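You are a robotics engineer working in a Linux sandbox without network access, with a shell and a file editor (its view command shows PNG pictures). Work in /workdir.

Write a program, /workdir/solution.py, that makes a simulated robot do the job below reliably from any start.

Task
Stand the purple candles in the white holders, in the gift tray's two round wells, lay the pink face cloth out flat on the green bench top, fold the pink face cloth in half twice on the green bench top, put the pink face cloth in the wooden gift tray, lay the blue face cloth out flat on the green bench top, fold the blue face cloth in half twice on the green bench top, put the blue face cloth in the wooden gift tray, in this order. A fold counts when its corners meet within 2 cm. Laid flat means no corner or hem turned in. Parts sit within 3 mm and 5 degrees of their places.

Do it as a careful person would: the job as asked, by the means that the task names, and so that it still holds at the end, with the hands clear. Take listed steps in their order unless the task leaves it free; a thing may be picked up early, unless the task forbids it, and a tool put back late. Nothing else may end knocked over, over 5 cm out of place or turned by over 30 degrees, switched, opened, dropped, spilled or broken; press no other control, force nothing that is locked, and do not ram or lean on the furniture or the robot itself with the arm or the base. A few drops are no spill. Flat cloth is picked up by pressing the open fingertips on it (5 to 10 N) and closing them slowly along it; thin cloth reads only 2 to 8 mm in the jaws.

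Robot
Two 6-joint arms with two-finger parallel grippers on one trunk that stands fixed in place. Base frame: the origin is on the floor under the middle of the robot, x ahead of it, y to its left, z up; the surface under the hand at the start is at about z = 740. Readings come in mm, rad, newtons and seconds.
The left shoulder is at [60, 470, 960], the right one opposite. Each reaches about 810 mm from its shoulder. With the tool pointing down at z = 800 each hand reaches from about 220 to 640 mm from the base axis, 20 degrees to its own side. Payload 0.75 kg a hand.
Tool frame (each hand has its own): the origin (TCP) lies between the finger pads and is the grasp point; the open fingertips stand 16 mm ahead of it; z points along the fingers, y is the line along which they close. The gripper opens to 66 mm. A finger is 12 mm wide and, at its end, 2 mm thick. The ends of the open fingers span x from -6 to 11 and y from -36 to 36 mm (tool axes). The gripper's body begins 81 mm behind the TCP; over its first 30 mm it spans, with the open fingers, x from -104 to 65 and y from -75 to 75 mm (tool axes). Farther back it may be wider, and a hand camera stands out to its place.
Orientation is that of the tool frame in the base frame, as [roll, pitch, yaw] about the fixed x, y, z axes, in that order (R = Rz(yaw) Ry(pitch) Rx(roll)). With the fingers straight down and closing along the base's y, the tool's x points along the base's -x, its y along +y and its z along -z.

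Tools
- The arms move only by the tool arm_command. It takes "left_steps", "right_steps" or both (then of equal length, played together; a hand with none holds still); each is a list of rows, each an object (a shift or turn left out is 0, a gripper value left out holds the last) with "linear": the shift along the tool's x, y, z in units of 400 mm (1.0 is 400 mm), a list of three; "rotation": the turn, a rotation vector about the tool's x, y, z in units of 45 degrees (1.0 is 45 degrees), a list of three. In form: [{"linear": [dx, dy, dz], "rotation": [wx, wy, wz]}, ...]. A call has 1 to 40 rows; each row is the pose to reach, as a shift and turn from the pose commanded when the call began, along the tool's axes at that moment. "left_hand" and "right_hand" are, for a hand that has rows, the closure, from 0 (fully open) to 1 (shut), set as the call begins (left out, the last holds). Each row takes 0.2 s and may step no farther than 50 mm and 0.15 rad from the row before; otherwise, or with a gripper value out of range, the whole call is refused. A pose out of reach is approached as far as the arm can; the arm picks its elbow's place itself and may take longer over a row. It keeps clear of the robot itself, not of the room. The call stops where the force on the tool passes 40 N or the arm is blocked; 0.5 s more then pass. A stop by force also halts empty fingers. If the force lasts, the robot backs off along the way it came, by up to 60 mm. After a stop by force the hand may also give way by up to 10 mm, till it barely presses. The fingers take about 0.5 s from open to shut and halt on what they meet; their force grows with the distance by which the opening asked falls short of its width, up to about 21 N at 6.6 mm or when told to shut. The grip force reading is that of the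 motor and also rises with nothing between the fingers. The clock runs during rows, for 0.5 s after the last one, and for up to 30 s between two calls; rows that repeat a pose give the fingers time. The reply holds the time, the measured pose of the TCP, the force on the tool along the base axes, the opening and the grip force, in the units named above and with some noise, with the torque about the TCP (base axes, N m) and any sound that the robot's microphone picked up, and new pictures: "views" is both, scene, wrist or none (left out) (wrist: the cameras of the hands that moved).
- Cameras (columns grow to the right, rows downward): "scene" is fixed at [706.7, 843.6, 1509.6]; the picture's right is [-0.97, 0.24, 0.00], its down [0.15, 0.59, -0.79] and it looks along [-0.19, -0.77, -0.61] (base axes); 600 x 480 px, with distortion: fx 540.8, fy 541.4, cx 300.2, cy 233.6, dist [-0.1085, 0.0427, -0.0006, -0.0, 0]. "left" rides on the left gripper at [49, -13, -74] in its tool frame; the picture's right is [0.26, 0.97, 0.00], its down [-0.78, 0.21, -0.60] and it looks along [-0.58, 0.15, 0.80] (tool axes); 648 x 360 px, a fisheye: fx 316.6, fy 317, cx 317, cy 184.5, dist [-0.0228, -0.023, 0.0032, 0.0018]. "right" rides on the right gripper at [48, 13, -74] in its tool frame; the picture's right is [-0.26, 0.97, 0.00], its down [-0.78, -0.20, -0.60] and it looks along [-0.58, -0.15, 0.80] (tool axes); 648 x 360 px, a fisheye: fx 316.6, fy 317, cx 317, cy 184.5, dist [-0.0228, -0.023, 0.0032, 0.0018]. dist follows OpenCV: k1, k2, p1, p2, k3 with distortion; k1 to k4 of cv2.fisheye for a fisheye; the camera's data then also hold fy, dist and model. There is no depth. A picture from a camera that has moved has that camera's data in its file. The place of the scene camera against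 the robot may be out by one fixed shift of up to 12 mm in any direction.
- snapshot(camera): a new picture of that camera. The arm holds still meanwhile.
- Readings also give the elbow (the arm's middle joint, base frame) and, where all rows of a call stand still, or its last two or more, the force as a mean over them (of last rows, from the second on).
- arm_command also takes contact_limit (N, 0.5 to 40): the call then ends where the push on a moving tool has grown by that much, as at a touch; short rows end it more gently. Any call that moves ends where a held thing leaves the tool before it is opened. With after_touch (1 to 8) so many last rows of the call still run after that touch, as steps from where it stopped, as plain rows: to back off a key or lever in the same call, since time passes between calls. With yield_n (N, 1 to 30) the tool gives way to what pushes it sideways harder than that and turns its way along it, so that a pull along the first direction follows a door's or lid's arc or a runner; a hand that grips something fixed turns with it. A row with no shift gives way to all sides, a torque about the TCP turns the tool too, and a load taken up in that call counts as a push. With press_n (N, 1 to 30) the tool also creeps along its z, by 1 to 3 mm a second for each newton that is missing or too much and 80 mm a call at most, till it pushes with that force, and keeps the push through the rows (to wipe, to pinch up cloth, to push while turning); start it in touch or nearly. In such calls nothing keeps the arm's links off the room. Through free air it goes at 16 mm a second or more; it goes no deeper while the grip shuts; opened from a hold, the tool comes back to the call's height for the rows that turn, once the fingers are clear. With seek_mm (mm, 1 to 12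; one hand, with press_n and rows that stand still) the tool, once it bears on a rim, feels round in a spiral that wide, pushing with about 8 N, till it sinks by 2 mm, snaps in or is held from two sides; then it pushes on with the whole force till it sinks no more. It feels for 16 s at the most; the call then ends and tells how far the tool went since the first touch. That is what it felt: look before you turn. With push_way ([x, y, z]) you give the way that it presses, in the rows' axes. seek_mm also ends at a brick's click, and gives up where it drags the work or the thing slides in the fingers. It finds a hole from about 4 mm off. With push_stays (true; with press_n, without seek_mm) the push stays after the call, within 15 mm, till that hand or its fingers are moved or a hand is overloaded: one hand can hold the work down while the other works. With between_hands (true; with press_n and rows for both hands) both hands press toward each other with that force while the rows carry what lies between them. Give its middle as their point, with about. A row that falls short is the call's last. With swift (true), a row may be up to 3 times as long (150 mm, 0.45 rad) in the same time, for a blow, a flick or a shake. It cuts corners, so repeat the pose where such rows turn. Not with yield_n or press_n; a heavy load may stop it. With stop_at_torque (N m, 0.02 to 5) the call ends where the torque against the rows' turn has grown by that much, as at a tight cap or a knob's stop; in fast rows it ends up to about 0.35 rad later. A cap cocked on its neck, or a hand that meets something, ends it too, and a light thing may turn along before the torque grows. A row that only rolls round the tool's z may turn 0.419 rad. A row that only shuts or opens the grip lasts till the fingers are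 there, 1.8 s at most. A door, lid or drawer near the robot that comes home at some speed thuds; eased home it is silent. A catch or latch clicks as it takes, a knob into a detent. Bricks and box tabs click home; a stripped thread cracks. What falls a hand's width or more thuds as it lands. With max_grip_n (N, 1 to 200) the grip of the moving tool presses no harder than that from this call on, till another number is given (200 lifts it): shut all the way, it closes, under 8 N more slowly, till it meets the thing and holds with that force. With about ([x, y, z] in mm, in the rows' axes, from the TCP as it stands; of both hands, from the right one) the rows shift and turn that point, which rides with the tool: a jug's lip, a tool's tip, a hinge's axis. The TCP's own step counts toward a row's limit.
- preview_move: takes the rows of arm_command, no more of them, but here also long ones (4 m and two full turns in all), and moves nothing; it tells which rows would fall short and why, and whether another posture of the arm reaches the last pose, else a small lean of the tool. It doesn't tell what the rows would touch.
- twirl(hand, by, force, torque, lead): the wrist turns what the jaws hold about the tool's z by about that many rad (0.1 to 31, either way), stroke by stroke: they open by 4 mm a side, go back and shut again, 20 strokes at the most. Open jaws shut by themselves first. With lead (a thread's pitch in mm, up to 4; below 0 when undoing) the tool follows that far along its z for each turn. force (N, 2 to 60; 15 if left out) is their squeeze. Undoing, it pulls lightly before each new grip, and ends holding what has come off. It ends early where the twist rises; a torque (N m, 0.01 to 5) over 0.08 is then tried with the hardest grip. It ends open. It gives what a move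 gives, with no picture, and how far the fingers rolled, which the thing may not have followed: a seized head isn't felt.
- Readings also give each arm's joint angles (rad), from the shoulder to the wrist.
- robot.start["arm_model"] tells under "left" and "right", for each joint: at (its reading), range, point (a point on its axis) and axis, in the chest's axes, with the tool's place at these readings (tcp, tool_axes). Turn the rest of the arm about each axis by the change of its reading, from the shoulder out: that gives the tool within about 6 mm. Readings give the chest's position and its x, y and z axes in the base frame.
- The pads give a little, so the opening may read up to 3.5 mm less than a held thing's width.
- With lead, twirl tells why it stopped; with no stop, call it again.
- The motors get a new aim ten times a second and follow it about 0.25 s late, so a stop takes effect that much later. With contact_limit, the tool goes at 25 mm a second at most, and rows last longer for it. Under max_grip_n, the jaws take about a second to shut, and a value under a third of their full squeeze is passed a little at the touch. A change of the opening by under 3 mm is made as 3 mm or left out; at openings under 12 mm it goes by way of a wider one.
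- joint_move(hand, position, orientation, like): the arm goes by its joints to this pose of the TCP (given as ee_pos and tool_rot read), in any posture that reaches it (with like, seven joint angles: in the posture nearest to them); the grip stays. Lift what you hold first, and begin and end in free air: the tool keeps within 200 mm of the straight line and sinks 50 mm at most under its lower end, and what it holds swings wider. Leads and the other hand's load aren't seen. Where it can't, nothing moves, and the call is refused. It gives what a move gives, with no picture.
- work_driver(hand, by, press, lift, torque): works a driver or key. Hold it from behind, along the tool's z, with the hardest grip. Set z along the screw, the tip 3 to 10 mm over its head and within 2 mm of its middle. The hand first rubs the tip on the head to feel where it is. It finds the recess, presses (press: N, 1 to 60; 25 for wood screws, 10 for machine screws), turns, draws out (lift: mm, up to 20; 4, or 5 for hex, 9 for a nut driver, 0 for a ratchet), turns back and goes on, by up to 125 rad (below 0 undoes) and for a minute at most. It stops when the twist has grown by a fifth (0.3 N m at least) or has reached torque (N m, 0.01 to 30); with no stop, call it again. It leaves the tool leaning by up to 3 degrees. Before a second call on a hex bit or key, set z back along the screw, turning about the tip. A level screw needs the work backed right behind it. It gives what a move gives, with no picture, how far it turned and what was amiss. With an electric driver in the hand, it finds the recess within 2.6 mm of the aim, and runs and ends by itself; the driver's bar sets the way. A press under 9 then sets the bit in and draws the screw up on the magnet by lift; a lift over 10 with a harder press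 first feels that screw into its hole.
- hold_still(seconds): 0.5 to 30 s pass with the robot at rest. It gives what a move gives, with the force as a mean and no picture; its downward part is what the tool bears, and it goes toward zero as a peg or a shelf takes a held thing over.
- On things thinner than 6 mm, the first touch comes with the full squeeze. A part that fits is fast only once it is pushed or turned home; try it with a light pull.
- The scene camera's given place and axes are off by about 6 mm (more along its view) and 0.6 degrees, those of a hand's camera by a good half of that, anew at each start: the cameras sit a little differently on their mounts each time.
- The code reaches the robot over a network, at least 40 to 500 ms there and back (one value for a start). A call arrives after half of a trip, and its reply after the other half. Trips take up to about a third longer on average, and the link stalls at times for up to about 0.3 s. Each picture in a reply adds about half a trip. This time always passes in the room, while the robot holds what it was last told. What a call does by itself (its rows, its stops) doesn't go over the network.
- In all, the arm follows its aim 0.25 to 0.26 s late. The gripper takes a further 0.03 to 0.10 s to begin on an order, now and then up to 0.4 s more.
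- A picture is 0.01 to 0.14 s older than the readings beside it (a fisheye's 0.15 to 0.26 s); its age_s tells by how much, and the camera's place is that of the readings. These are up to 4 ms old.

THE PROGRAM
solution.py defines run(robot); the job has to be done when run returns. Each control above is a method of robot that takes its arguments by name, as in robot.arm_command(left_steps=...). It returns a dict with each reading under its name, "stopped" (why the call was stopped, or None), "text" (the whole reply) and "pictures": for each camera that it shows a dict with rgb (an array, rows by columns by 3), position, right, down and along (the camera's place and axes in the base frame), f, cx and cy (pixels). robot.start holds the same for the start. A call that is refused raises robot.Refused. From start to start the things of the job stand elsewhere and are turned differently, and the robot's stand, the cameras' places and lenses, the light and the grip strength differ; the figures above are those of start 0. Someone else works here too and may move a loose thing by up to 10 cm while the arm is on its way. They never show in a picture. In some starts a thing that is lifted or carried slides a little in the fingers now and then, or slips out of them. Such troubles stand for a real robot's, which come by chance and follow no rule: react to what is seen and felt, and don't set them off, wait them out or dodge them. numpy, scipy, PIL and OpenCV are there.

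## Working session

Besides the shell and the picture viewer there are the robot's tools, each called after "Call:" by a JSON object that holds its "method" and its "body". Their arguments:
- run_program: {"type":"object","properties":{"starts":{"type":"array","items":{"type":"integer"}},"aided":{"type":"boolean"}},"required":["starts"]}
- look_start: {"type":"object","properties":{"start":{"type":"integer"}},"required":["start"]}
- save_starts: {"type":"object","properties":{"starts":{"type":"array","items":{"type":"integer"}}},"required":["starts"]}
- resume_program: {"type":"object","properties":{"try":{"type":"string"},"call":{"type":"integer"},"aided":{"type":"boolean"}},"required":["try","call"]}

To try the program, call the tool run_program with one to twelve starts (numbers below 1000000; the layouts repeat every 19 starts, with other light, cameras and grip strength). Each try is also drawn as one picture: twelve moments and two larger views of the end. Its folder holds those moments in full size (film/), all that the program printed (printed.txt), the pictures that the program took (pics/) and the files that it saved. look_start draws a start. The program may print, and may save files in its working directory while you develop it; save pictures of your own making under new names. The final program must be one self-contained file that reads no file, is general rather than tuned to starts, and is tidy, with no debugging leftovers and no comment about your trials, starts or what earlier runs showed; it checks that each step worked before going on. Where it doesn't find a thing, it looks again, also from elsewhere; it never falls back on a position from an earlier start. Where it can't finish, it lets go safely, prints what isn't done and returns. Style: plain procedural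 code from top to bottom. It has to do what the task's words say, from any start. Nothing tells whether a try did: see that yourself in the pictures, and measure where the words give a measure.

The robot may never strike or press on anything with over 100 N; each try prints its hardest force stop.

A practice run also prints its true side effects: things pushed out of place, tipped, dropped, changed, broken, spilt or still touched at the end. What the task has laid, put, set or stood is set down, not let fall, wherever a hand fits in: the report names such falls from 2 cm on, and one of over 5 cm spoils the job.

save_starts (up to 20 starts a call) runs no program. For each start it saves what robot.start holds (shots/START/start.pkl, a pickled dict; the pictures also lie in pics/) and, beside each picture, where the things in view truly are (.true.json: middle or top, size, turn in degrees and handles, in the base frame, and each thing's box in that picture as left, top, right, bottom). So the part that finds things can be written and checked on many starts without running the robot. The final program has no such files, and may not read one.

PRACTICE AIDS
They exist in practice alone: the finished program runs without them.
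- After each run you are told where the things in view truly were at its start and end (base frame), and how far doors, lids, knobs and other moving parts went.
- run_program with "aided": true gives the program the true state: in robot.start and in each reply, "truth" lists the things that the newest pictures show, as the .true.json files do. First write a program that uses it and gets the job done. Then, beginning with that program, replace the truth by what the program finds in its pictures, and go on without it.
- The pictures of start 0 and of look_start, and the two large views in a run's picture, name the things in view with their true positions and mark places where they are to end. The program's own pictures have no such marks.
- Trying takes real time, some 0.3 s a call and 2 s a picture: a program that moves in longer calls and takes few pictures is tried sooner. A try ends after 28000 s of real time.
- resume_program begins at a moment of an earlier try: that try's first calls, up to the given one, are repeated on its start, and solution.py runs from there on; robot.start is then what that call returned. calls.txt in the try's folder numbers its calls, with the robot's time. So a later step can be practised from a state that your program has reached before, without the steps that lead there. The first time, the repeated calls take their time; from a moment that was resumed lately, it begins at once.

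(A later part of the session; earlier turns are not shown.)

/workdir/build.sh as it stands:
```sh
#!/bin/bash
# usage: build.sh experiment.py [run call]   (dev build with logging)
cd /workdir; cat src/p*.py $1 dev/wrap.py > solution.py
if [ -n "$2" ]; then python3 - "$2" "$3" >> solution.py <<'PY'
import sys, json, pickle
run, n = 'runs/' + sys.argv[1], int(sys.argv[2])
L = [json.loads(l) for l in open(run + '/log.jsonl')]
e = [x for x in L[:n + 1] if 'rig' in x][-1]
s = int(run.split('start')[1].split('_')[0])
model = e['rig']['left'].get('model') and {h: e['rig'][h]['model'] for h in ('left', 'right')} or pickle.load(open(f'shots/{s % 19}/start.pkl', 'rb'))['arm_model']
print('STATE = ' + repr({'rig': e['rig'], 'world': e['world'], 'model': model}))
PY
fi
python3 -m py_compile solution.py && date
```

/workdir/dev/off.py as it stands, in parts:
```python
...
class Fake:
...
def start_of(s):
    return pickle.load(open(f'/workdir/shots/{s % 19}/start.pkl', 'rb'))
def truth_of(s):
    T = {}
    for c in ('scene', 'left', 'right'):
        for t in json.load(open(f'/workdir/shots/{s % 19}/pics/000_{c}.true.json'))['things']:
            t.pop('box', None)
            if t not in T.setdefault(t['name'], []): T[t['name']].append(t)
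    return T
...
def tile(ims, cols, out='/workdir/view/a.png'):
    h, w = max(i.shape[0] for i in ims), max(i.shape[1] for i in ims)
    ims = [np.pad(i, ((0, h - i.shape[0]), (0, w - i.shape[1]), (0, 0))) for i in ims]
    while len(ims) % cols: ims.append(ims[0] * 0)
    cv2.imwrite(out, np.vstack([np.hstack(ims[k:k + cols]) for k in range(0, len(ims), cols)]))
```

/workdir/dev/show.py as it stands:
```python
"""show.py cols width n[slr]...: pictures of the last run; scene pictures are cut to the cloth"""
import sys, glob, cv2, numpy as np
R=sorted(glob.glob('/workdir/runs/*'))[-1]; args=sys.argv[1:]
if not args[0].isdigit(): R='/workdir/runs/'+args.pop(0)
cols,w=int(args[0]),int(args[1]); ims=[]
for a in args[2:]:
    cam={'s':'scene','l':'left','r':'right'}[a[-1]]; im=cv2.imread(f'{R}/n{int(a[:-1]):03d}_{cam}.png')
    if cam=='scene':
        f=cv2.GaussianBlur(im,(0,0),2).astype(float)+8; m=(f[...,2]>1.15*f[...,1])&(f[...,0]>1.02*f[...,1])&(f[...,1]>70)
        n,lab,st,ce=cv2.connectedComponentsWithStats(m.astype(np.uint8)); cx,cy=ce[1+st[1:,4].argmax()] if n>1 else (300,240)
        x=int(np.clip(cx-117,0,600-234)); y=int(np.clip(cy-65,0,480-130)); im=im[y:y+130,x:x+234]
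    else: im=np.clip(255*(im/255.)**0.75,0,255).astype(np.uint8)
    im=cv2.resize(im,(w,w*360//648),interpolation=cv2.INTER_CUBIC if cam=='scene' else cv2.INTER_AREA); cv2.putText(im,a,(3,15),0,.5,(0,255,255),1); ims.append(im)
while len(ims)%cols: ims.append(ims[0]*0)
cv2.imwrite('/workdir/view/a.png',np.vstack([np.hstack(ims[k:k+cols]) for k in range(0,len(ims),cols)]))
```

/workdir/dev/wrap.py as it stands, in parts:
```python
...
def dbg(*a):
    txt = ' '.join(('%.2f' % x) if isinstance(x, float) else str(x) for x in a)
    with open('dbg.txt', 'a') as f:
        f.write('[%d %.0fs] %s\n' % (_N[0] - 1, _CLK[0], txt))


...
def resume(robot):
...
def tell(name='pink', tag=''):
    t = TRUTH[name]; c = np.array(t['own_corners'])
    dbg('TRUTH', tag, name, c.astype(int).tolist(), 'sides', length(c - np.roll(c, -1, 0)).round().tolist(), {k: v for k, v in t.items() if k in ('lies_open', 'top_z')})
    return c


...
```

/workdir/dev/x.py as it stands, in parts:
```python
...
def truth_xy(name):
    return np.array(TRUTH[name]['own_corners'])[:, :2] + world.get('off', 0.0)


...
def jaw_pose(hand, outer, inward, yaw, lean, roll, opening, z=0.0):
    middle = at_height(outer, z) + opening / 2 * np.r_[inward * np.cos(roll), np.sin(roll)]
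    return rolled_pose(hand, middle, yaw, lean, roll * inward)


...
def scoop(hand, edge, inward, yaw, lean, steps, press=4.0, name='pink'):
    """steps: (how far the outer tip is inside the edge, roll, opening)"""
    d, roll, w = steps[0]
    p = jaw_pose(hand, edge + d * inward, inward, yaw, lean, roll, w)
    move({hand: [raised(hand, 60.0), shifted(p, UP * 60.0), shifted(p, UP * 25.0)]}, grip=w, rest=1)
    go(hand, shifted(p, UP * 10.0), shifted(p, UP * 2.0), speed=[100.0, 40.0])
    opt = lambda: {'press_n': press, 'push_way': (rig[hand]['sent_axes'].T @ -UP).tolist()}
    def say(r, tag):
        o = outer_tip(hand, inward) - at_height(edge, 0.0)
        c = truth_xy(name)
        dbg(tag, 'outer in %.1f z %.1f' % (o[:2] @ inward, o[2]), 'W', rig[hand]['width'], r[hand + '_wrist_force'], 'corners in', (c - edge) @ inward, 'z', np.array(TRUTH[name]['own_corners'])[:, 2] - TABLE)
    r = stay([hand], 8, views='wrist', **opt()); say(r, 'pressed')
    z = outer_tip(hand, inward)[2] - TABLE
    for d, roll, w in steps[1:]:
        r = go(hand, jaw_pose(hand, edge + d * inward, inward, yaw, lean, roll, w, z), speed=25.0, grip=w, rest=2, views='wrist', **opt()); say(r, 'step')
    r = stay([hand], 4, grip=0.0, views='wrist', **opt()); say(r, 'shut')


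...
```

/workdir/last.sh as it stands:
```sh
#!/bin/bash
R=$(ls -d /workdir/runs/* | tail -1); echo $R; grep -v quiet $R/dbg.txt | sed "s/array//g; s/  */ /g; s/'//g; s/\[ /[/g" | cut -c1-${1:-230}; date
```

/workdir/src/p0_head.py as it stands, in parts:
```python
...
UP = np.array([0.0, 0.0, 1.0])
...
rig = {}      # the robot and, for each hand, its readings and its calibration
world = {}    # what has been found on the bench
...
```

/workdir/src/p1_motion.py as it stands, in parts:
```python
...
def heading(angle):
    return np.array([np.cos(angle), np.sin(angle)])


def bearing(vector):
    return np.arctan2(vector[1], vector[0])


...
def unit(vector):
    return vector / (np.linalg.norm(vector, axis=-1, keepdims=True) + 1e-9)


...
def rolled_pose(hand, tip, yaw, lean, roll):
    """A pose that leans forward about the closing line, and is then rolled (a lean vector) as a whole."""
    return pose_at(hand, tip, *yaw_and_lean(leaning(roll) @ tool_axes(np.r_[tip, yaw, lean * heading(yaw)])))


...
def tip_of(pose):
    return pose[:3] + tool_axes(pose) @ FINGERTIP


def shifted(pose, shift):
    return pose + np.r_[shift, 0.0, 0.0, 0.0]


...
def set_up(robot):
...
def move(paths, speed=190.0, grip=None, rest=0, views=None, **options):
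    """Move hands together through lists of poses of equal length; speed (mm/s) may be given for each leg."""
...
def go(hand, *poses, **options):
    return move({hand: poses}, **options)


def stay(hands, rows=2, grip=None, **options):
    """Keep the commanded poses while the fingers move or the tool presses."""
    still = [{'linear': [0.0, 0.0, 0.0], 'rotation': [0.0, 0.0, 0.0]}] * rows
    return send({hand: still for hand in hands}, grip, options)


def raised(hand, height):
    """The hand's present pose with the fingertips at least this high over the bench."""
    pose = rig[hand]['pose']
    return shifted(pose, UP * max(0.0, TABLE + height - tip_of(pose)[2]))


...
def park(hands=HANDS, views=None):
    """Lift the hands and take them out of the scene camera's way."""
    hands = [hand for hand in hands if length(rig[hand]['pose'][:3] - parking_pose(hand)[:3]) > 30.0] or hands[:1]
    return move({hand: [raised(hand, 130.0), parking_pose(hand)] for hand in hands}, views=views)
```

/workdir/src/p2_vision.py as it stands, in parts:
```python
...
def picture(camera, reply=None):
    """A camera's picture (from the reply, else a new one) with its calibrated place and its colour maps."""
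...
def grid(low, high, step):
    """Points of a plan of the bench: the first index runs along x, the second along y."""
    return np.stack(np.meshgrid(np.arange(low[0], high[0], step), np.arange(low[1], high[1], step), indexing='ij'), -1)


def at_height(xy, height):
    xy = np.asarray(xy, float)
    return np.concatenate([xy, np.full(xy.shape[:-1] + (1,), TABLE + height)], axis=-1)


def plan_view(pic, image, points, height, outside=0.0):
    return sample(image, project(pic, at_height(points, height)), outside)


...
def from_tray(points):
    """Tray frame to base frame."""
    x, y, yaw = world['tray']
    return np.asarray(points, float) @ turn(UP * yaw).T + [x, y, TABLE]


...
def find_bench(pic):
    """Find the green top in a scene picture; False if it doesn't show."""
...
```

```bash
cd /workdir && ./last.sh
```

```text
/workdir/runs/021_start2
[2 351s] TRUTH pink [[297, 304, 753], [287, 294, 759], [285, 290, 747], [292, 294, 750]] sides [15.0, 13.0, 9.0, 12.0] {top_z: 782.0, lies_open: 0.27}
[5 357s] pressed outer in -10.5 z 2.4 W 55.10 [-3.1, 1.8, 10.4] corners in [0. 10. 14. 10.] z [13. 19. 7. 10.]
[6 359s] step outer in -4.5 z 2.7 W 46.10 [1.9, -0.4, -1.4] corners in [0. 10. 14. 10.] z [13. 19. 7. 10.]
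[7 360s] step outer in 2.3 z 2.4 W 37.60 [-12.9, 10.2, 24.8] corners in [0. 10. 14. 10.] z [14. 19. 8. 11.]
[8 362s] step outer in 9.0 z 3.0 W 29.60 [-0.7, 2.3, 1.3] corners in [4. 14. 18. 14.] z [15. 21. 8. 12.]
[9 364s] shut outer in 20.8 z 9.7 W 4.50 [-2.9, 1.5, 8.8] corners in [-2. 2. 11. 7.] z [21. 27. 8. 11.]
[10 366s] TRUTH up pink [[294, 295, 794], [287, 290, 804], [282, 293, 750], [288, 298, 752]] sides [13.0, 54.0, 8.0, 43.0] {top_z: 804.0, lies_open: 0.25}
[10 366s] 4.00
[13 371s] TRUTH let go pink [[295, 302, 754], [284, 291, 760], [283, 288, 747], [290, 292, 750]] sides [17.0, 13.0, 9.0, 12.0] {top_z: 781.0, lies_open: 0.27}
[16 376s] pressed outer in -9.4 z 2.0 W 56.00 [-2.4, 1.8, -0.7] corners in [0. 11. 14. 10.] z [14. 20. 7. 10.]
[17 378s] step outer in -2.9 z 2.9 W 44.10 [2.5, -0.6, 3.4] corners in [0. 11. 14. 10.] z [14. 20. 7. 10.]
[18 379s] step outer in 2.6 z 3.2 W 33.70 [-1.1, 2.6, 10.6] corners in [0. 10. 13. 9.] z [15. 20. 7. 11.]
[19 381s] step outer in 11.6 z 4.7 W 26.70 [-5.0, -0.4, 1.6] corners in [0. 10. 14. 9.] z [14. 20. 7. 10.]
[20 384s] shut outer in 19.6 z 11.4 W 5.30 [-5.5, 0.9, 5.9] corners in [2. 6. 10. 7.] z [29. 33. 10. 18.]
[21 385s] TRUTH up pink [[300, 288, 802], [291, 278, 807], [281, 293, 750], [290, 284, 788]] sides [14.0, 60.0, 40.0, 18.0] {top_z: 807.0, lies_open: 0.25}
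[21 385s] 4.90
[24 390s] TRUTH let go pink [[296, 307, 757], [284, 296, 761], [281, 291, 748], [291, 298, 750]] sides [17.0, 14.0, 12.0, 12.0] {top_z: 780.0, lies_open: 0.27}
[27 396s] pressed outer in -7.6 z 1.8 W 45.80 [0.5, 0.0, -4.2] corners in [0. 11. 16. 8.] z [17. 21. 8. 10.]
[28 398s] shut outer in 12.7 z 10.9 W 0.00 [-3.5, 1.7, 4.7] corners in [0. 8. 16. 8.] z [8. 18. 7. 8.]
[29 400s] TRUTH up pink [[294, 308, 755], [281, 298, 759], [280, 292, 747], [289, 299, 750]] sides [17.0, 13.0, 12.0, 11.0] {top_z: 777.0, lies_open: 0.26}
[29 400s] 0.00
[32 404s] TRUTH let go pink [[295, 307, 756], [279, 295, 759], [280, 292, 747], [289, 299, 750]] sides [20.0, 12.0, 12.0, 12.0] {top_z: 779.0, lies_open: 0.27}
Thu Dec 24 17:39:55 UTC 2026
```

```bash
cd /workdir && python3 dev/show.py 3 520 5l 7l 8l 9l 10l 10s 19l 20l 21l 21s 27l 28l
```

```text
(no output)
```

View /workdir/view/a.png

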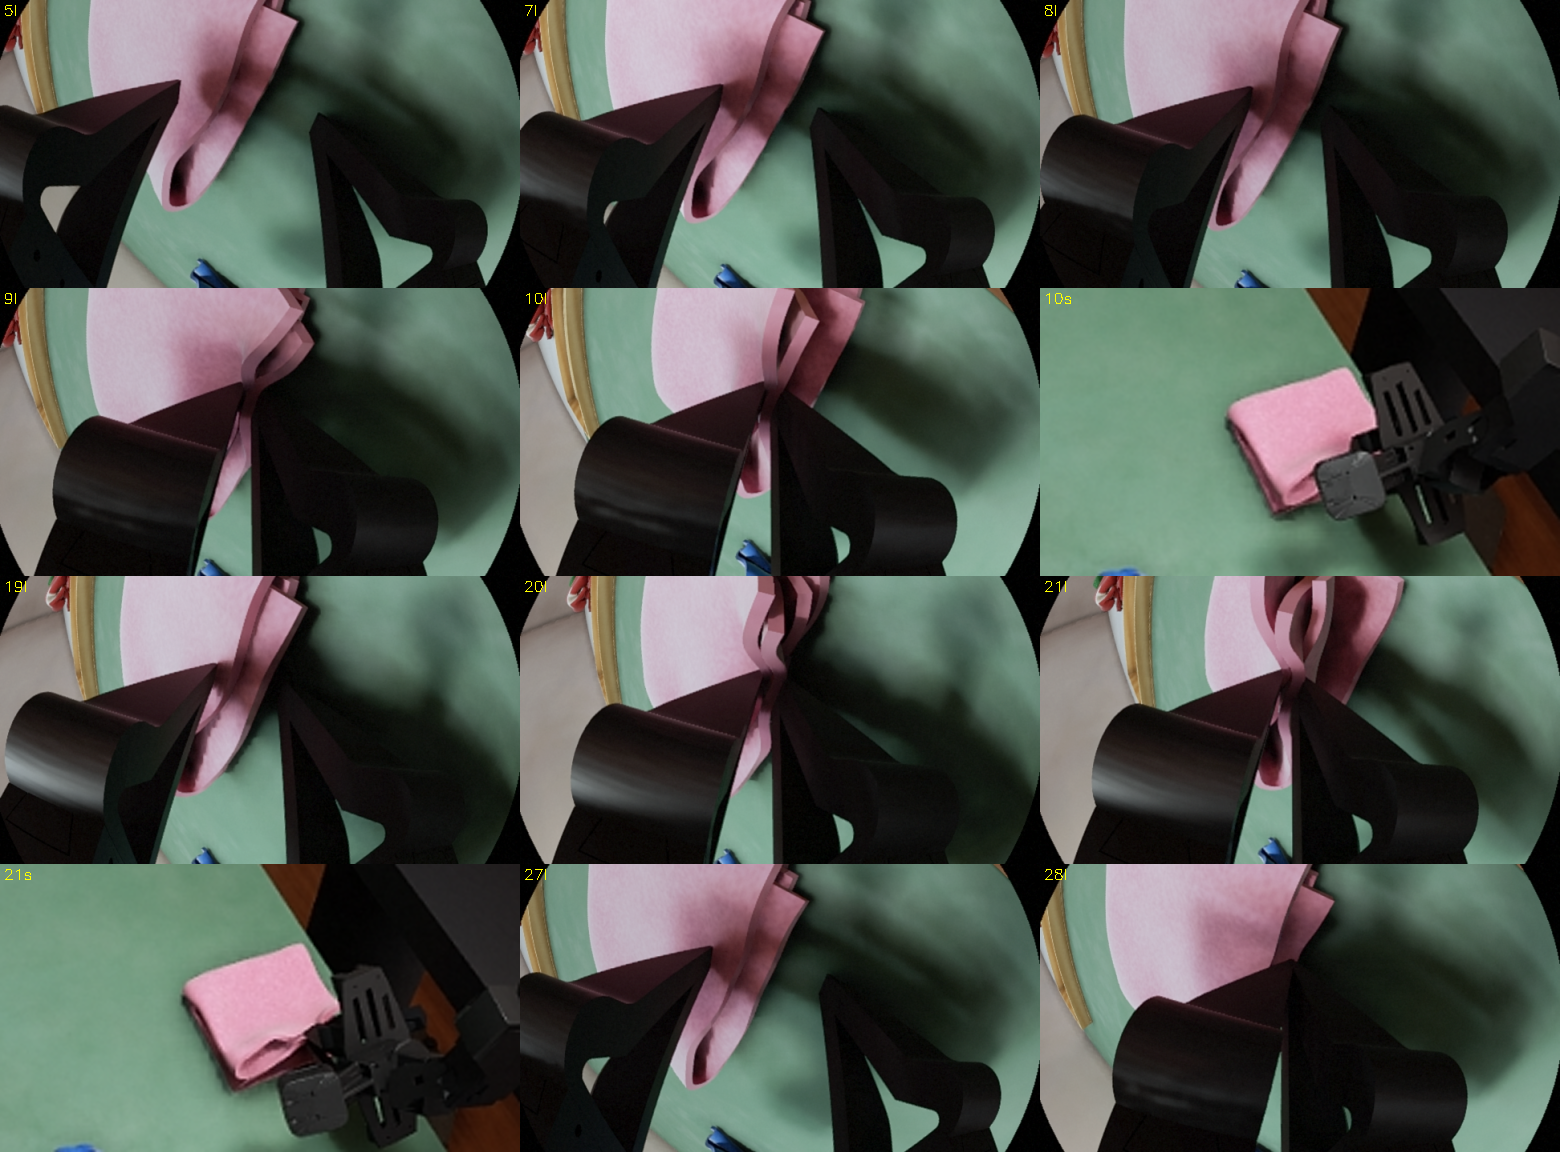

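```bash
cd /workdir && python3 - <<'E'
s=open('dev/c0.py').read()
s=s.replace("""    move({hand: [raised(hand, 60.0), shifted(p, UP * 60.0), shifted(p, UP * 25.0)]}, grip=w, rest=1)
""","""    r = move({hand: [raised(hand, 60.0), shifted(p, UP * 60.0), shifted(p, UP * 30.0)]}, grip=w, rest=2, views='wrist')
    pic = picture(hand, r)
    t = np.arange(-25.0, 50.0, 0.5)
    found = []
    for s in (-8.0, 0.0, 8.0):
        pts = edge + s * heading(yaw) + t[:, None] * inward
        g = plan_view(pic, (pic['greenness'] > 0.05), pts[None], 0.5)[0]
        found.append(t[np.nonzero(g > 0.5)[0].max()])
    dbg('edge', found)
    edge = edge + np.median(found) * inward
    p = jaw_pose(hand, edge + d * inward, inward, yaw, lean, roll, w)
""")
open('dev/c0.py','w').write(s)
E
cat dev/c0.py > dev/x.py; cat >> dev/x.py <<'E'


def run(robot):
    resume(robot)
    park(views='scene'); tell()
    h = np.array([0.0, -1.0]); n = np.array([1.0, 0.0])
    for steps in ([(-6, 0.55, 56), (2, 0.55, 46), (9, 0.65, 36), (16, 0.8, 28)],
                  [(-6, 0.6, 56), (4, 0.6, 44), (14, 0.6, 32)],
                  [(-4, 0.35, 56), (6, 0.35, 36)]):
        c = truth_xy('pink')
        edge = np.array([c[:, 0].mean() + 45, c[:, 1].max() - 12])
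        scoop('left', edge, h, 0.0, 0.15, steps)
        p = rig['left']['pose']
        go('left', shifted(p, [0, -3, 35]), speed=80.0, rest=1, views='both'); tell(tag='up'); dbg(rig['left']['width'])
        go('left', shifted(p, [0, 0, 3]), speed=80.0)
        stay(['left'], 2, grip=36.0)
        go('left', shifted(p, [0, 35, 15]), shifted(p, [0, 45, 70]), speed=80.0, rest=1, views='both'); tell(tag='let go')
E
./build.sh dev/x.py 017_start2 19
```

```text
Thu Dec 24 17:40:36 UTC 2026
```

Call:
{"method": "resume_program", "body": {"try": "017_start2", "call": 175, "aided": true}}

```text
start 2: the program ran to its end; ended at 412 s after 32 calls; force stops 0; side effects: none; picture: runs/022_start2/film.png
truly, at the start (base frame, mm): white votive holder middle [308.0, 42.0, 764.0], turned 18.0 degrees; purple votive candle middle [405.0, 85.0, 774.0], turned -106.0 degrees; white votive holder middle [488.0, 143.0, 764.0], turned 86.0 degrees; purple votive candle middle [314.0, 142.0, 774.0], turned -60.0 degrees; pink face cloth middle [415.0, 354.0, 757.0], its own corners [[428.0, 440.0, 743.0], [383.0, 326.0, 743.0], [424.0, 343.0, 773.0], [509.0, 442.0, 743.0]], 39% lying open; green bench top top [599.0, 95.0, 740.0], turned -90.0 degrees; wooden gift tray top [526.0, -190.0, 745.0], turned -90.0 degrees; blue face cloth middle [601.0, 400.0, 767.0], its own corners [[591.0, 471.0, 743.0], [598.0, 367.0, 743.0], [560.0, 294.0, 743.0], [654.0, 396.0, 772.0]], 20% lying open; wooden gift tray middle [494.0, -190.0, 757.0], turned -90.0 degrees
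truly, at the end (base frame, mm): white votive holder middle [334.0, -228.0, 769.0], turned -46.0 degrees; purple votive candle middle [335.0, -229.0, 785.0], turned -170.0 degrees; white votive holder middle [333.0, -144.0, 769.0], turned 6.0 degrees; purple votive candle middle [333.0, -145.0, 785.0], turned -126.0 degrees; pink face cloth middle [346.0, 242.0, 753.0], its own corners [[300.0, 315.0, 744.0], [286.0, 308.0, 756.0], [276.0, 287.0, 749.0], [292.0, 297.0, 747.0]], 28% lying open; green bench top top [599.0, 95.0, 740.0], turned -90.0 degrees; wooden gift tray top [530.0, -188.0, 745.0], turned -90.0 degrees; blue face cloth middle [601.0, 400.0, 767.0], its own corners [[591.0, 471.0, 743.0], [598.0, 367.0, 743.0], [560.0, 294.0, 743.0], [654.0, 396.0, 772.0]], 20% lying open; lantern knob middle [359.0, 590.0, 754.0], turned 90.0 degrees; cream pillar candle middle [359.0, 665.0, 778.0], turned -90.0 degrees; red t-shirt middle [505.0, -538.0, 771.0], its own corners (two of the hem, then the upper outer ends) [[434.0, -540.0, 741.0], [496.0, -539.0, 742.0], [534.0, -634.0, 741.0], [447.0, -458.0, 746.0]], the middle of its top edge [588.0, -536.0, 743.0], 19% lying open; lantern roof middle [519.0, 655.0, 776.0], turned -90.0 degrees; wooden gift tray middle [498.0, -188.0, 757.0], turned -90.0 degrees
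real 269 s
```

```bash
cd /workdir && ./last.sh
```

```text
/workdir/runs/022_start2
[2 351s] TRUTH pink [[297, 304, 753], [287, 294, 759], [285, 290, 747], [292, 294, 750]] sides [15.0, 13.0, 9.0, 12.0] {top_z: 782.0, lies_open: 0.27}
[3 354s] edge [np.float64(-5.5), np.float64(-4.0), np.float64(-3.0)]
[5 358s] pressed outer in -5.7 z 1.9 W 55.50 [-4.1, 3.5, 13.0] corners in [-8. 2. 6. 2.] z [13. 19. 7. 10.]
[6 360s] step outer in 2.5 z 2.7 W 46.40 [2.3, 0.9, 3.9] corners in [-8. 2. 6. 2.] z [13. 19. 7. 10.]
[7 362s] step outer in 10.9 z 2.9 W 34.80 [-0.4, 0.0, 10.6] corners in [-8. 1. 4. 0.] z [12. 19. 8. 11.]
[8 363s] step outer in 13.8 z 3.8 W 26.90 [0.8, 1.1, 5.1] corners in [-7. 0. 4. 0.] z [10. 22. 9. 12.]
[9 365s] shut outer in 21.1 z 8.9 W 8.50 [-0.9, 1.0, 6.5] corners in [-6. 5. 1. 0.] z [13. 38. 7. 13.]
[10 367s] TRUTH up pink [[306, 297, 788], [291, 283, 816], [289, 286, 783], [295, 290, 790]] sides [35.0, 33.0, 10.0, 13.0] {top_z: 816.0, lies_open: 0.23}
[10 367s] 7.70
[13 372s] TRUTH let go pink [[298, 309, 748], [284, 299, 760], [286, 295, 746], [292, 299, 749]] sides [21.0, 15.0, 8.0, 12.0] {top_z: 779.0, lies_open: 0.26}
[14 374s] edge [np.float64(-3.5), np.float64(-2.5), np.float64(-2.0)]
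[16 378s] pressed outer in -5.9 z 2.2 W 55.90 [-1.9, 0.4, -3.1] corners in [-9.5 0.5 4.5 0.5] z [8. 20. 6. 9.]
[17 380s] step outer in 4.0 z 2.6 W 43.40 [-2.2, 3.0, 14.7] corners in [-8.5 0.5 4.5 0.5] z [6. 20. 7. 9.]
[18 381s] step outer in 14.5 z 2.5 W 31.50 [-6.6, 7.0, 13.6] corners in [-2.5 5.5 9.5 6.5] z [5. 20. 7. 9.]
[19 384s] shut outer in 25.7 z 8.3 W 8.30 [-3.9, 1.7, 7.3] corners in [0.5 6.5 8.5 8.5] z [14. 34. 6. 16.]
[20 385s] TRUTH up pink [[302, 293, 788], [286, 283, 810], [285, 288, 773], [293, 282, 790]] sides [29.0, 37.0, 20.0, 14.0] {top_z: 811.0, lies_open: 0.23}
[20 385s] 7.80
[23 390s] TRUTH let go pink [[296, 302, 747], [283, 291, 759], [285, 283, 745], [292, 288, 749]] sides [21.0, 16.0, 9.0, 15.0] {top_z: 779.0, lies_open: 0.27}
[24 393s] edge [np.float64(-9.0), np.float64(-8.0), np.float64(-7.0)]
[26 396s] pressed outer in -6.2 z 0.5 W 55.60 [-2.7, 2.3, 13.0] corners in [-5. 6. 14. 9.] z [7. 19. 5. 9.]
[27 398s] step outer in 7.1 z 1.0 W 35.80 [-7.8, 5.9, 9.4] corners in [-7. 0. 9. 4.] z [3. 23. 7. 9.]
[28 400s] shut outer in 23.4 z 6.8 W 9.80 [-6.4, 1.7, 7.5] corners in [5. 13. 5. 7.] z [9. 49. 7. 19.]
[29 402s] TRUTH up pink [[304, 288, 785], [292, 276, 823], [282, 298, 748], [297, 283, 794]] sides [42.0, 79.0, 51.0, 12.0] {top_z: 823.0, lies_open: 0.24}
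[29 402s] 8.20
[32 411s] TRUTH let go pink [[300, 315, 744], [286, 308, 756], [276, 287, 749], [292, 297, 747]] sides [20.0, 24.0, 19.0, 20.0] {top_z: 777.0, lies_open: 0.28}
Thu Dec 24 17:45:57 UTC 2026
```

```bash
cd /workdir && python3 dev/show.py 3 520 5l 8l 9l 10l 10s 13s 18l 19l 20l 28l 29l 32s
```

```text
(no output)
```

View /workdir/view/a.png

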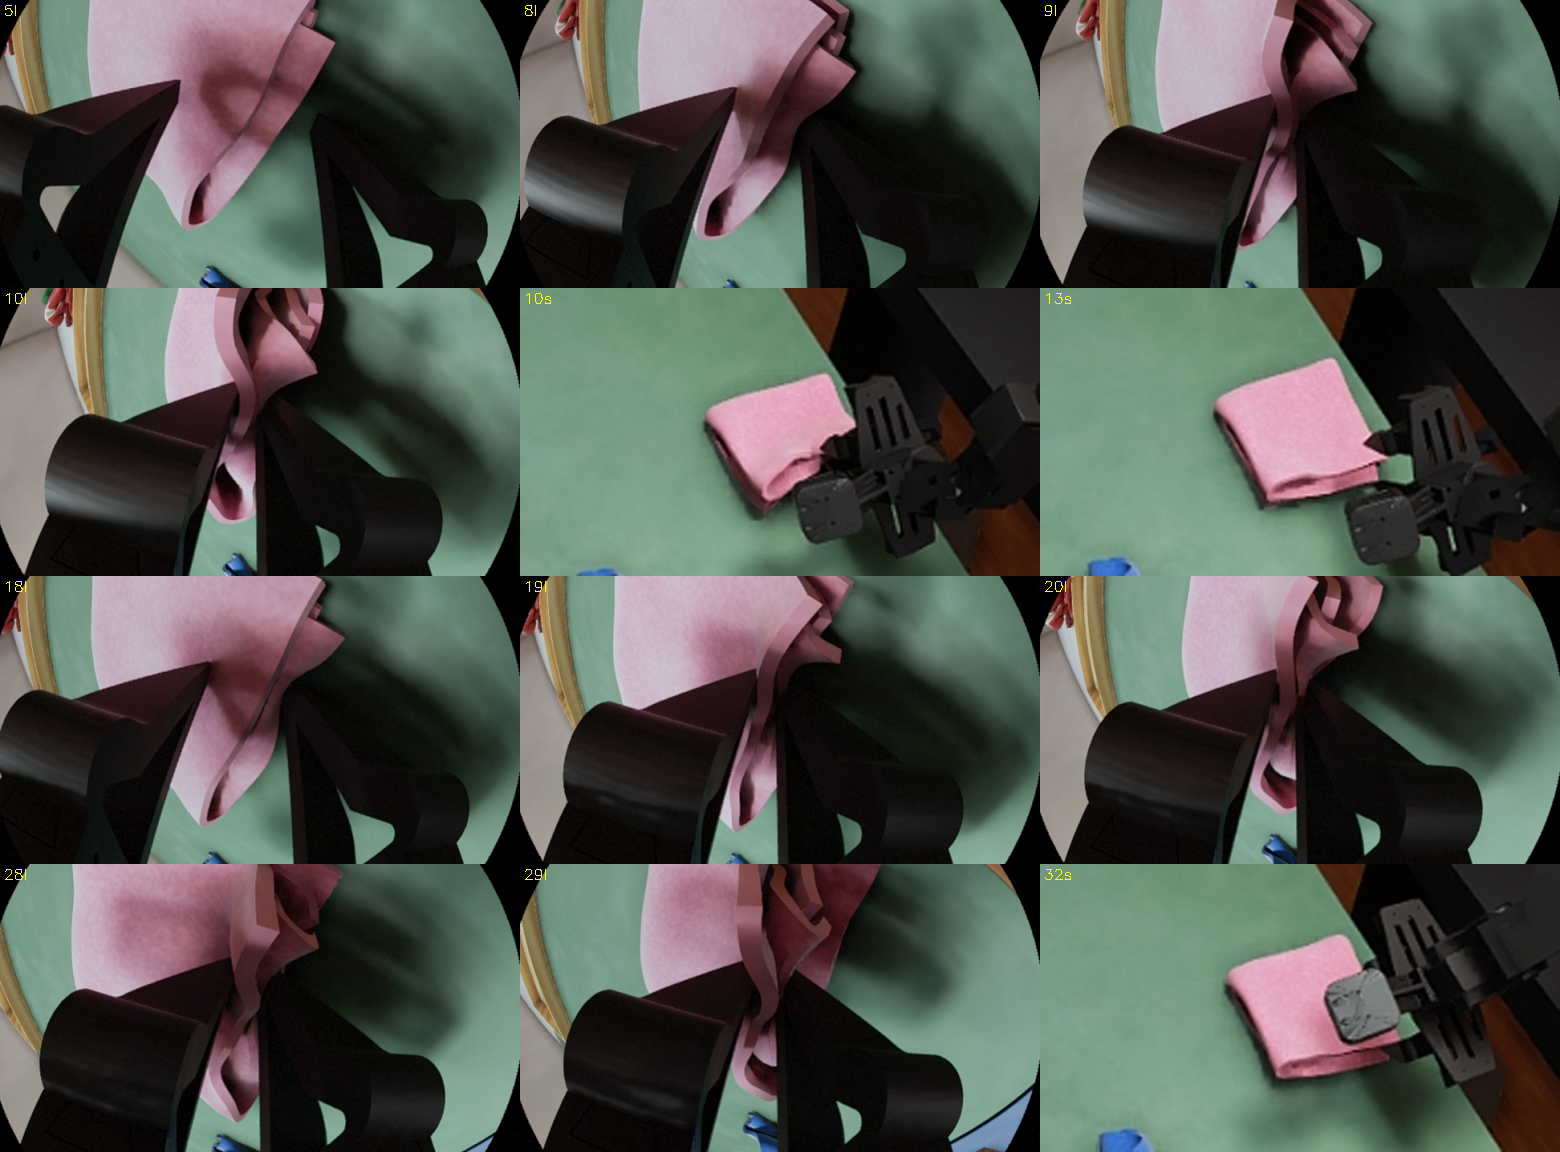

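```bash
cd /workdir && cat dev/c0.py > dev/x.py; cat >> dev/x.py <<'E'


def run(robot):
    resume(robot)
    park(views='scene'); tell()
    c = truth_xy('pink')
    a, b = (c[2] + c[3]) / 2, (c[0] + c[1]) / 2
    h = unit(a - b); n = np.array([h[1], -h[0]])
    scoop('left', a + 55 * n, -h, bearing(n), 0.25, [(-6, 0.5, 48), (2, 0.55, 38), (9, 0.65, 29), (15, 0.75, 21)])
    h = np.array([0.0, 1.0]); n = np.array([1.0, 0.0])
    at = lambda xy, z, roll: rolled_pose('left', at_height(xy, z), 0.0, 0.25, roll * h)
    g2 = np.array([370.0, 335.0])
    go('left', shifted(rig['left']['pose'], [0, 0, 25]), speed=120.0, rest=1, views='both'); tell(tag='lifted')
    go('left', at(g2, 25, -0.7), speed=120.0, rest=1, views='both'); tell(tag='dragged')
    def goal2():
        c = truth_xy('pink')
        return (c[0] + c[1]) / 2 + 55 * n + 20 * h
    t2 = goal2()
    at2 = lambda k, z, roll: at(g2 + k * (t2 - g2), z, roll)
    go('left', at2(0.06, 45, -0.55), at2(0.25, 85, -0.2), at2(0.5, 100, 0.3), speed=120.0, rest=1, views='both'); tell(tag='apex')
    go('left', at2(0.68, 88, 0.65), at2(0.8, 66, 0.75), speed=120.0, rest=1, views='both'); tell(tag='near')
    t2 = goal2()
    go('left', at2(0.96, 40, 0.75), at2(1.0, 26, 0.75), speed=60.0, rest=1, views='both'); tell(tag='down'); dbg(tip_of(rig['left']['pose']))
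    stay(['left'], 2, grip=24.0)
    go('left', at2(1.08, 40, 0.7), at2(1.12, 80, 0.5), speed=80.0, views='both', rest=1); tell(tag='let go')
    park(views='scene'); tell(tag='fold 2')
    c = truth_xy('pink').mean(axis=0)
    scoop('right', c + 55 * n, h, 0.0, 0.25, [(-6, 0.55, 56), (2, 0.55, 46), (9, 0.65, 36), (16, 0.8, 28)])
    p = rig['right']['pose']
    go('right', shifted(p, [0, 0, 35]), speed=100.0, rest=1, views='both'); tell(tag='lifted')
    up = tip_of(p)[:2]
    go('right', rolled_pose('right', at_height(up + [0, -20], 140.0), 0.0, 0.25, 0.8 * h), speed=100.0, rest=1, views='both'); tell(tag='up'); dbg(tip_of(rig['right']['pose']), rig['right']['width'])
    yaw = world['tray'][2]
    put = lambda y, z, r: rolled_pose('right', from_tray([105.0, y, z]), yaw, 0.25, r * heading(yaw + np.pi / 2))
    go('right', put(20, 165, 0.7), put(20, 150, 0.7), speed=120.0, rest=2, views='both'); tell(tag='over'); dbg(tip_of(rig['right']['pose']), rig['right']['pose'])
    go('right', put(10, 110, 0.65), put(-20, 75, 0.6), speed=80.0, rest=1, views='both'); tell(tag='half')
    go('right', put(-38, 45, 0.55), put(-44, 22, 0.45), speed=80.0, rest=1, views='both'); tell(tag='down'); dbg(tip_of(rig['right']['pose']), rig['right']['width'])
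    stay(['right'], 2, grip=30.0, views='both'); tell(tag='open')
    go('right', put(-58, 42, 0.45), put(-75, 90, 0.4), speed=80.0, rest=1, views='both'); tell(tag='let go')
    park(views='scene'); tell(tag='packed')
E
./build.sh dev/x.py 016_start2 11; python3 - <<'E'
import json
L=[json.loads(l) for l in open('/workdir/runs/016_start2/log.jsonl')]
e=[x for x in L[:12] if 'rig' in x][-1]; print(e['rig']['left']['shift'],e['rig']['right']['shift'], e['world'])
E
```

```text
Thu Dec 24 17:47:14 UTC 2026
[2.8002153387706805, -3.4913292444723805, 0.5771663006640342] [-2.37826152684279, 2.340464458596691, 0.44187232797417864] {'filled': ['candle', 'candle'], 'bench': [[255.55325890264314, -335.0588427446183], [957.5532589026432, 516.9411572553817]], 'tray': [500.84221117634945, -191.84005563647546, -0.017375872053385394], 'tray_rise': 0.9235824173494239, 'parts': [['candle', [318.55325890264317, 25.94115725538171]]]}
```

Call:
{"method": "resume_program", "body": {"try": "016_start2", "call": 156, "aided": true}}

```text
start 2: the program ran to its end; ended at 386 s after 32 calls; force stops 0; side effects: none; picture: runs/023_start2/film.png
truly, at the start (base frame, mm): white votive holder middle [308.0, 42.0, 764.0], turned 18.0 degrees; purple votive candle middle [405.0, 85.0, 774.0], turned -106.0 degrees; white votive holder middle [488.0, 143.0, 764.0], turned 86.0 degrees; purple votive candle middle [314.0, 142.0, 774.0], turned -60.0 degrees; pink face cloth middle [415.0, 354.0, 757.0], its own corners [[428.0, 440.0, 743.0], [383.0, 326.0, 743.0], [424.0, 343.0, 773.0], [509.0, 442.0, 743.0]], 39% lying open; green bench top top [599.0, 95.0, 740.0], turned -90.0 degrees; wooden gift tray top [526.0, -190.0, 745.0], turned -90.0 degrees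; blue face cloth middle [601.0, 400.0, 767.0], its own corners [[591.0, 471.0, 743.0], [598.0, 367.0, 743.0], [560.0, 294.0, 743.0], [654.0, 396.0, 772.0]], 20% lying open; wooden gift tray middle [494.0, -190.0, 757.0], turned -90.0 degrees
truly, at the end (base frame, mm): white votive holder middle [334.0, -229.0, 769.0], turned -47.0 degrees; purple votive candle middle [335.0, -229.0, 785.0], turned -171.0 degrees; white votive holder middle [334.0, -145.0, 769.0], turned 5.0 degrees; purple votive candle middle [333.0, -146.0, 785.0], turned -127.0 degrees; pink face cloth middle [603.0, -200.0, 760.0], its own corners [[554.0, -264.0, 778.0], [552.0, -275.0, 779.0], [514.0, -144.0, 749.0], [554.0, -247.0, 783.0]], 31% lying open; green bench top top [599.0, 95.0, 740.0], turned -90.0 degrees; wooden gift tray top [530.0, -191.0, 745.0], turned -91.0 degrees; blue face cloth middle [601.0, 400.0, 767.0], its own corners [[591.0, 471.0, 743.0], [598.0, 367.0, 743.0], [560.0, 294.0, 743.0], [654.0, 396.0, 772.0]], 20% lying open; lantern knob middle [359.0, 590.0, 754.0], turned 90.0 degrees; cream pillar candle middle [359.0, 665.0, 778.0], turned -90.0 degrees; red t-shirt middle [505.0, -538.0, 771.0], its own corners (two of the hem, then the upper outer ends) [[434.0, -540.0, 741.0], [496.0, -539.0, 742.0], [534.0, -634.0, 741.0], [447.0, -458.0, 746.0]], the middle of its top edge [588.0, -536.0, 743.0], 19% lying open; brass candle cup middle [359.0, 745.0, 756.0], turned -90.0 degrees; lantern roof middle [519.0, 655.0, 776.0], turned -90.0 degrees; wooden gift tray middle [498.0, -190.0, 757.0], turned -91.0 degrees
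real 335 s
```

```bash
cd /workdir && ./last.sh
```

```text
/workdir/runs/023_start2
[2 313s] TRUTH pink [[311, -68, 754], [303, -72, 746], [293, 184, 751], [298, 182, 756]] sides [12.0, 256.0, 7.0, 250.0] {top_z: 759.0, lies_open: 0.52}
[3 317s] edge [np.float64(4.5), np.float64(4.5), np.float64(5.0)]
[5 321s] pressed outer in -5.2 z 2.1 W 48.50 [-4.7, 4.9, 8.2] corners in [246.9 250.6 -5.6 -3.4] z [14. 6. 11. 16.]
[6 322s] step outer in 0.0 z 2.3 W 38.20 [-3.1, 2.8, 12.5] corners in [246.9 250.6 -5.7 -2.4] z [14. 6. 11. 16.]
[7 324s] step outer in 3.0 z 2.9 W 29.10 [3.1, 1.7, 7.3] corners in [246.9 250.6 -4.7 -2.4] z [14. 6. 11. 16.]
[8 325s] step outer in 16.6 z 3.7 W 20.70 [-2.6, 3.2, 8.4] corners in [246.9 250.6 1.3 4.5] z [14. 6. 12. 16.]
[9 328s] shut outer in 24.0 z 5.8 W 4.00 [-2.1, 2.9, 5.9] corners in [247.9 250.6 1.4 6.4] z [14. 6. 13. 20.]
[10 329s] TRUTH lifted pink [[311, -69, 754], [303, -72, 746], [292, 178, 757], [292, 168, 776]] sides [12.0, 250.0, 21.0, 239.0] {top_z: 779.0, lies_open: 0.49}
[11 332s] TRUTH dragged pink [[293, 107, 754], [285, 102, 746], [317, 356, 757], [319, 353, 772]] sides [12.0, 256.0, 15.0, 248.0] {top_z: 779.0, lies_open: 0.5}
[12 335s] TRUTH apex pink [[293, 107, 754], [285, 103, 746], [297, 234, 829], [299, 224, 836]] sides [12.0, 156.0, 12.0, 143.0] {top_z: 846.0, lies_open: 0.35}
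[13 338s] TRUTH near pink [[293, 107, 754], [285, 103, 746], [291, 173, 799], [295, 157, 795]] sides [12.0, 88.0, 17.0, 65.0] {top_z: 825.0, lies_open: 0.31}
[14 340s] TRUTH down pink [[293, 106, 753], [285, 102, 746], [284, 132, 762], [287, 119, 761]] sides [11.0, 34.0, 13.0, 16.0] {top_z: 786.0, lies_open: 0.28}
[14 340s] [345.5 124.5 766.3]
[16 344s] TRUTH let go pink [[293, 106, 751], [285, 102, 745], [280, 135, 754], [287, 118, 754]] sides [11.0, 35.0, 18.0, 14.0] {top_z: 778.0, lies_open: 0.28}
[17 348s] TRUTH fold 2 pink [[293, 106, 751], [285, 102, 745], [280, 135, 754], [287, 118, 754]] sides [11.0, 35.0, 18.0, 14.0] {top_z: 778.0, lies_open: 0.28}
[18 353s] edge [np.float64(-21.0), np.float64(-21.5), np.float64(-21.5)]
[20 356s] pressed outer in -5.2 z -1.4 W 56.30 [-0.2, -1.2, 7.8] corners in [12.2 8.2 41.2 24.2] z [11. 5. 14. 14.]
[21 358s] step outer in -0.4 z -1.4 W 46.40 [-6.2, -16.7, 10.0] corners in [12.2 8.2 41.2 24.2] z [11. 5. 14. 14.]
[22 360s] step outer in 9.3 z -1.9 W 35.60 [4.4, 5.2, 3.6] corners in [13.2 8.2 42.2 25.2] z [11. 6. 14. 14.]
[23 362s] step outer in 22.8 z 0.6 W 28.20 [0.5, -1.6, 6.2] corners in [16.2 11.2 46.2 29.2] z [12. 7. 14. 14.]
[24 364s] shut outer in 30.1 z 4.5 W 6.40 [-2.0, -5.1, 9.6] corners in [16.2 11.2 44.2 28.2] z [16. 11. 15. 15.]
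[25 366s] TRUTH lifted pink [[288, 108, 761], [282, 105, 749], [276, 136, 754], [282, 120, 758]] sides [14.0, 32.0, 18.0, 14.0] {top_z: 779.0, lies_open: 0.27}
[26 368s] TRUTH up pink [[291, 95, 884], [297, 75, 862], [255, 151, 754], [284, 105, 884]] sides [30.0, 139.0, 141.0, 12.0] {top_z: 894.0, lies_open: 0.18}
[26 368s] [337.6 108.5 879. ] 5.90
[27 373s] TRUTH over pink [[560, -191, 906], [570, -214, 882], [521, -126, 778], [553, -181, 906]] sides [35.0, 145.0, 143.0, 12.0] {top_z: 913.0, lies_open: 0.19}
[27 373s] [605.5 -174.7 901.3] [604.2 -185.5 913.4 -0.1 0.3 0.7]
[28 376s] TRUTH half pink [[560, -226, 823], [567, -253, 804], [514, -142, 750], [554, -216, 821]] sides [34.0, 134.0, 110.0, 12.0] {top_z: 829.0, lies_open: 0.27}
[29 378s] TRUTH down pink [[562, -254, 775], [563, -270, 776], [514, -142, 749], [557, -242, 782]] sides [16.0, 140.0, 114.0, 15.0] {top_z: 792.0, lies_open: 0.3}
[29 378s] [606.2 -236.8 763.9] 5.90
[30 380s] TRUTH open pink [[557, -259, 778], [557, -274, 779], [514, -143, 749], [555, -243, 787]] sides [15.0, 141.0, 115.0, 18.0] {top_z: 798.0, lies_open: 0.31}
[31 383s] TRUTH let go pink [[554, -264, 778], [552, -275, 779], [514, -144, 749], [554, -247, 783]] sides [11.0, 140.0, 116.0, 18.0] {top_z: 798.0, lies_open: 0.31}
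[32 386s] TRUTH packed pink [[554, -264, 778], [552, -275, 779], [514, -144, 749], [554, -247, 783]] sides [11.0, 140.0, 116.0, 18.0] {top_z: 798.0, lies_open: 0.31}
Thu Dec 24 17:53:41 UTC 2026
```

```bash
cd /workdir && python3 dev/show.py 4 400 5l 8l 9l 10l 11l 13l 14l 17s 18r 23r 24r 25r 26r 26s 27r 27s 28s 29r 29s 32s
```

```text
(no output)
```

View /workdir/view/a.png

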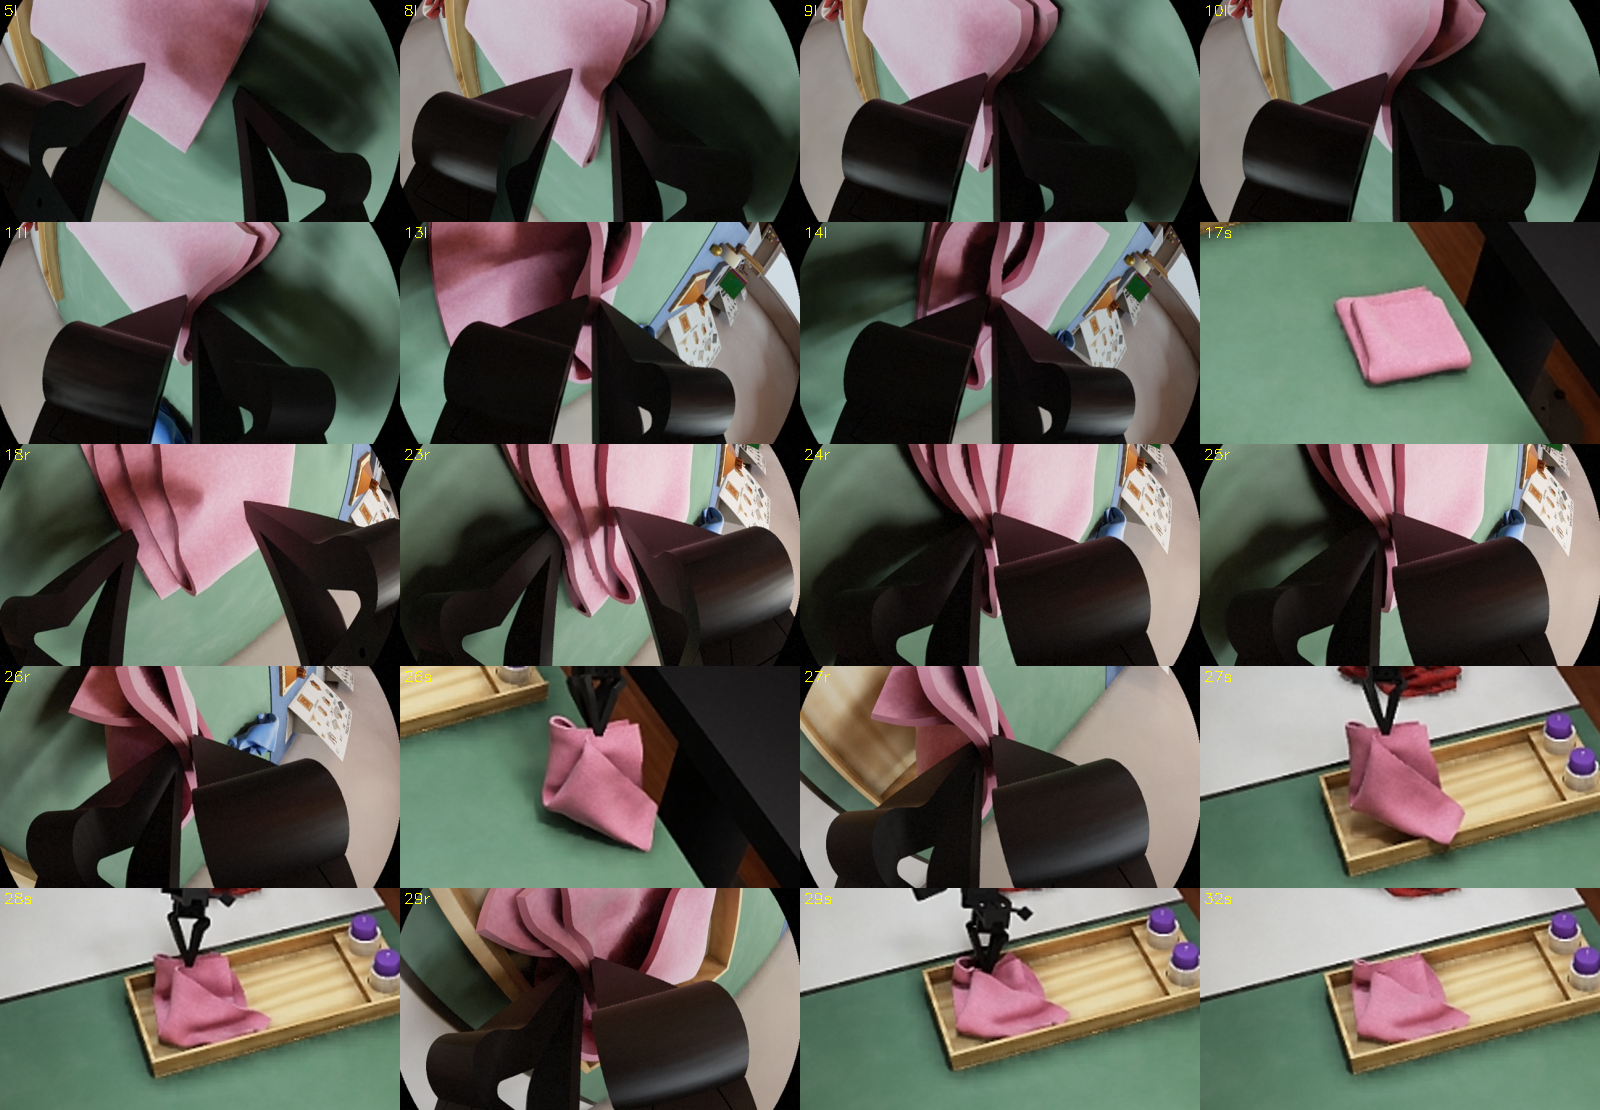

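```bash
cd /workdir/dev && cat > t10.py <<'E'
from off import *
ims=[]
for s in range(19):
    st=start_of(s); set_up(Fake(st)); world['filled']=[None,None]
    pic=picture('scene',st); find_bench(pic)
    low,high=(230,-250),(830,600); step=2.6
    pts=grid(low,high,step)
    im=plan_view(pic,pic['rgb'][:,:,::-1].astype(np.float32),pts,4.0).astype(np.uint8)
    T=truth_of(s); yc=T['green bench top'][0]['top'][1]
    for n in ('pink face cloth','blue face cloth'):
        for c in T[n][0]['own_corners']:
            p=(int((c[1]-low[1])/step),int((c[0]-low[0])/step)); cv2.circle(im,p,3,(0,255,255) if c[2]<746 else (0,0,255),1)
    y0=yc-45
    f=lambda x,y:(int((y-low[1])/step),int((x-low[0])/step))
    cv2.rectangle(im,f(283,y0-128),f(540,y0+128),(255,255,255),1); cv2.rectangle(im,f(285,100),f(435,360),(255,255,0),1)
    cv2.putText(im,'%d yc %d'%(s,yc),(5,15),0,.5,(0,255,255),1); ims.append(im)
tile(ims,5)
E
python3 t10.py
```

```text
(no output)
```

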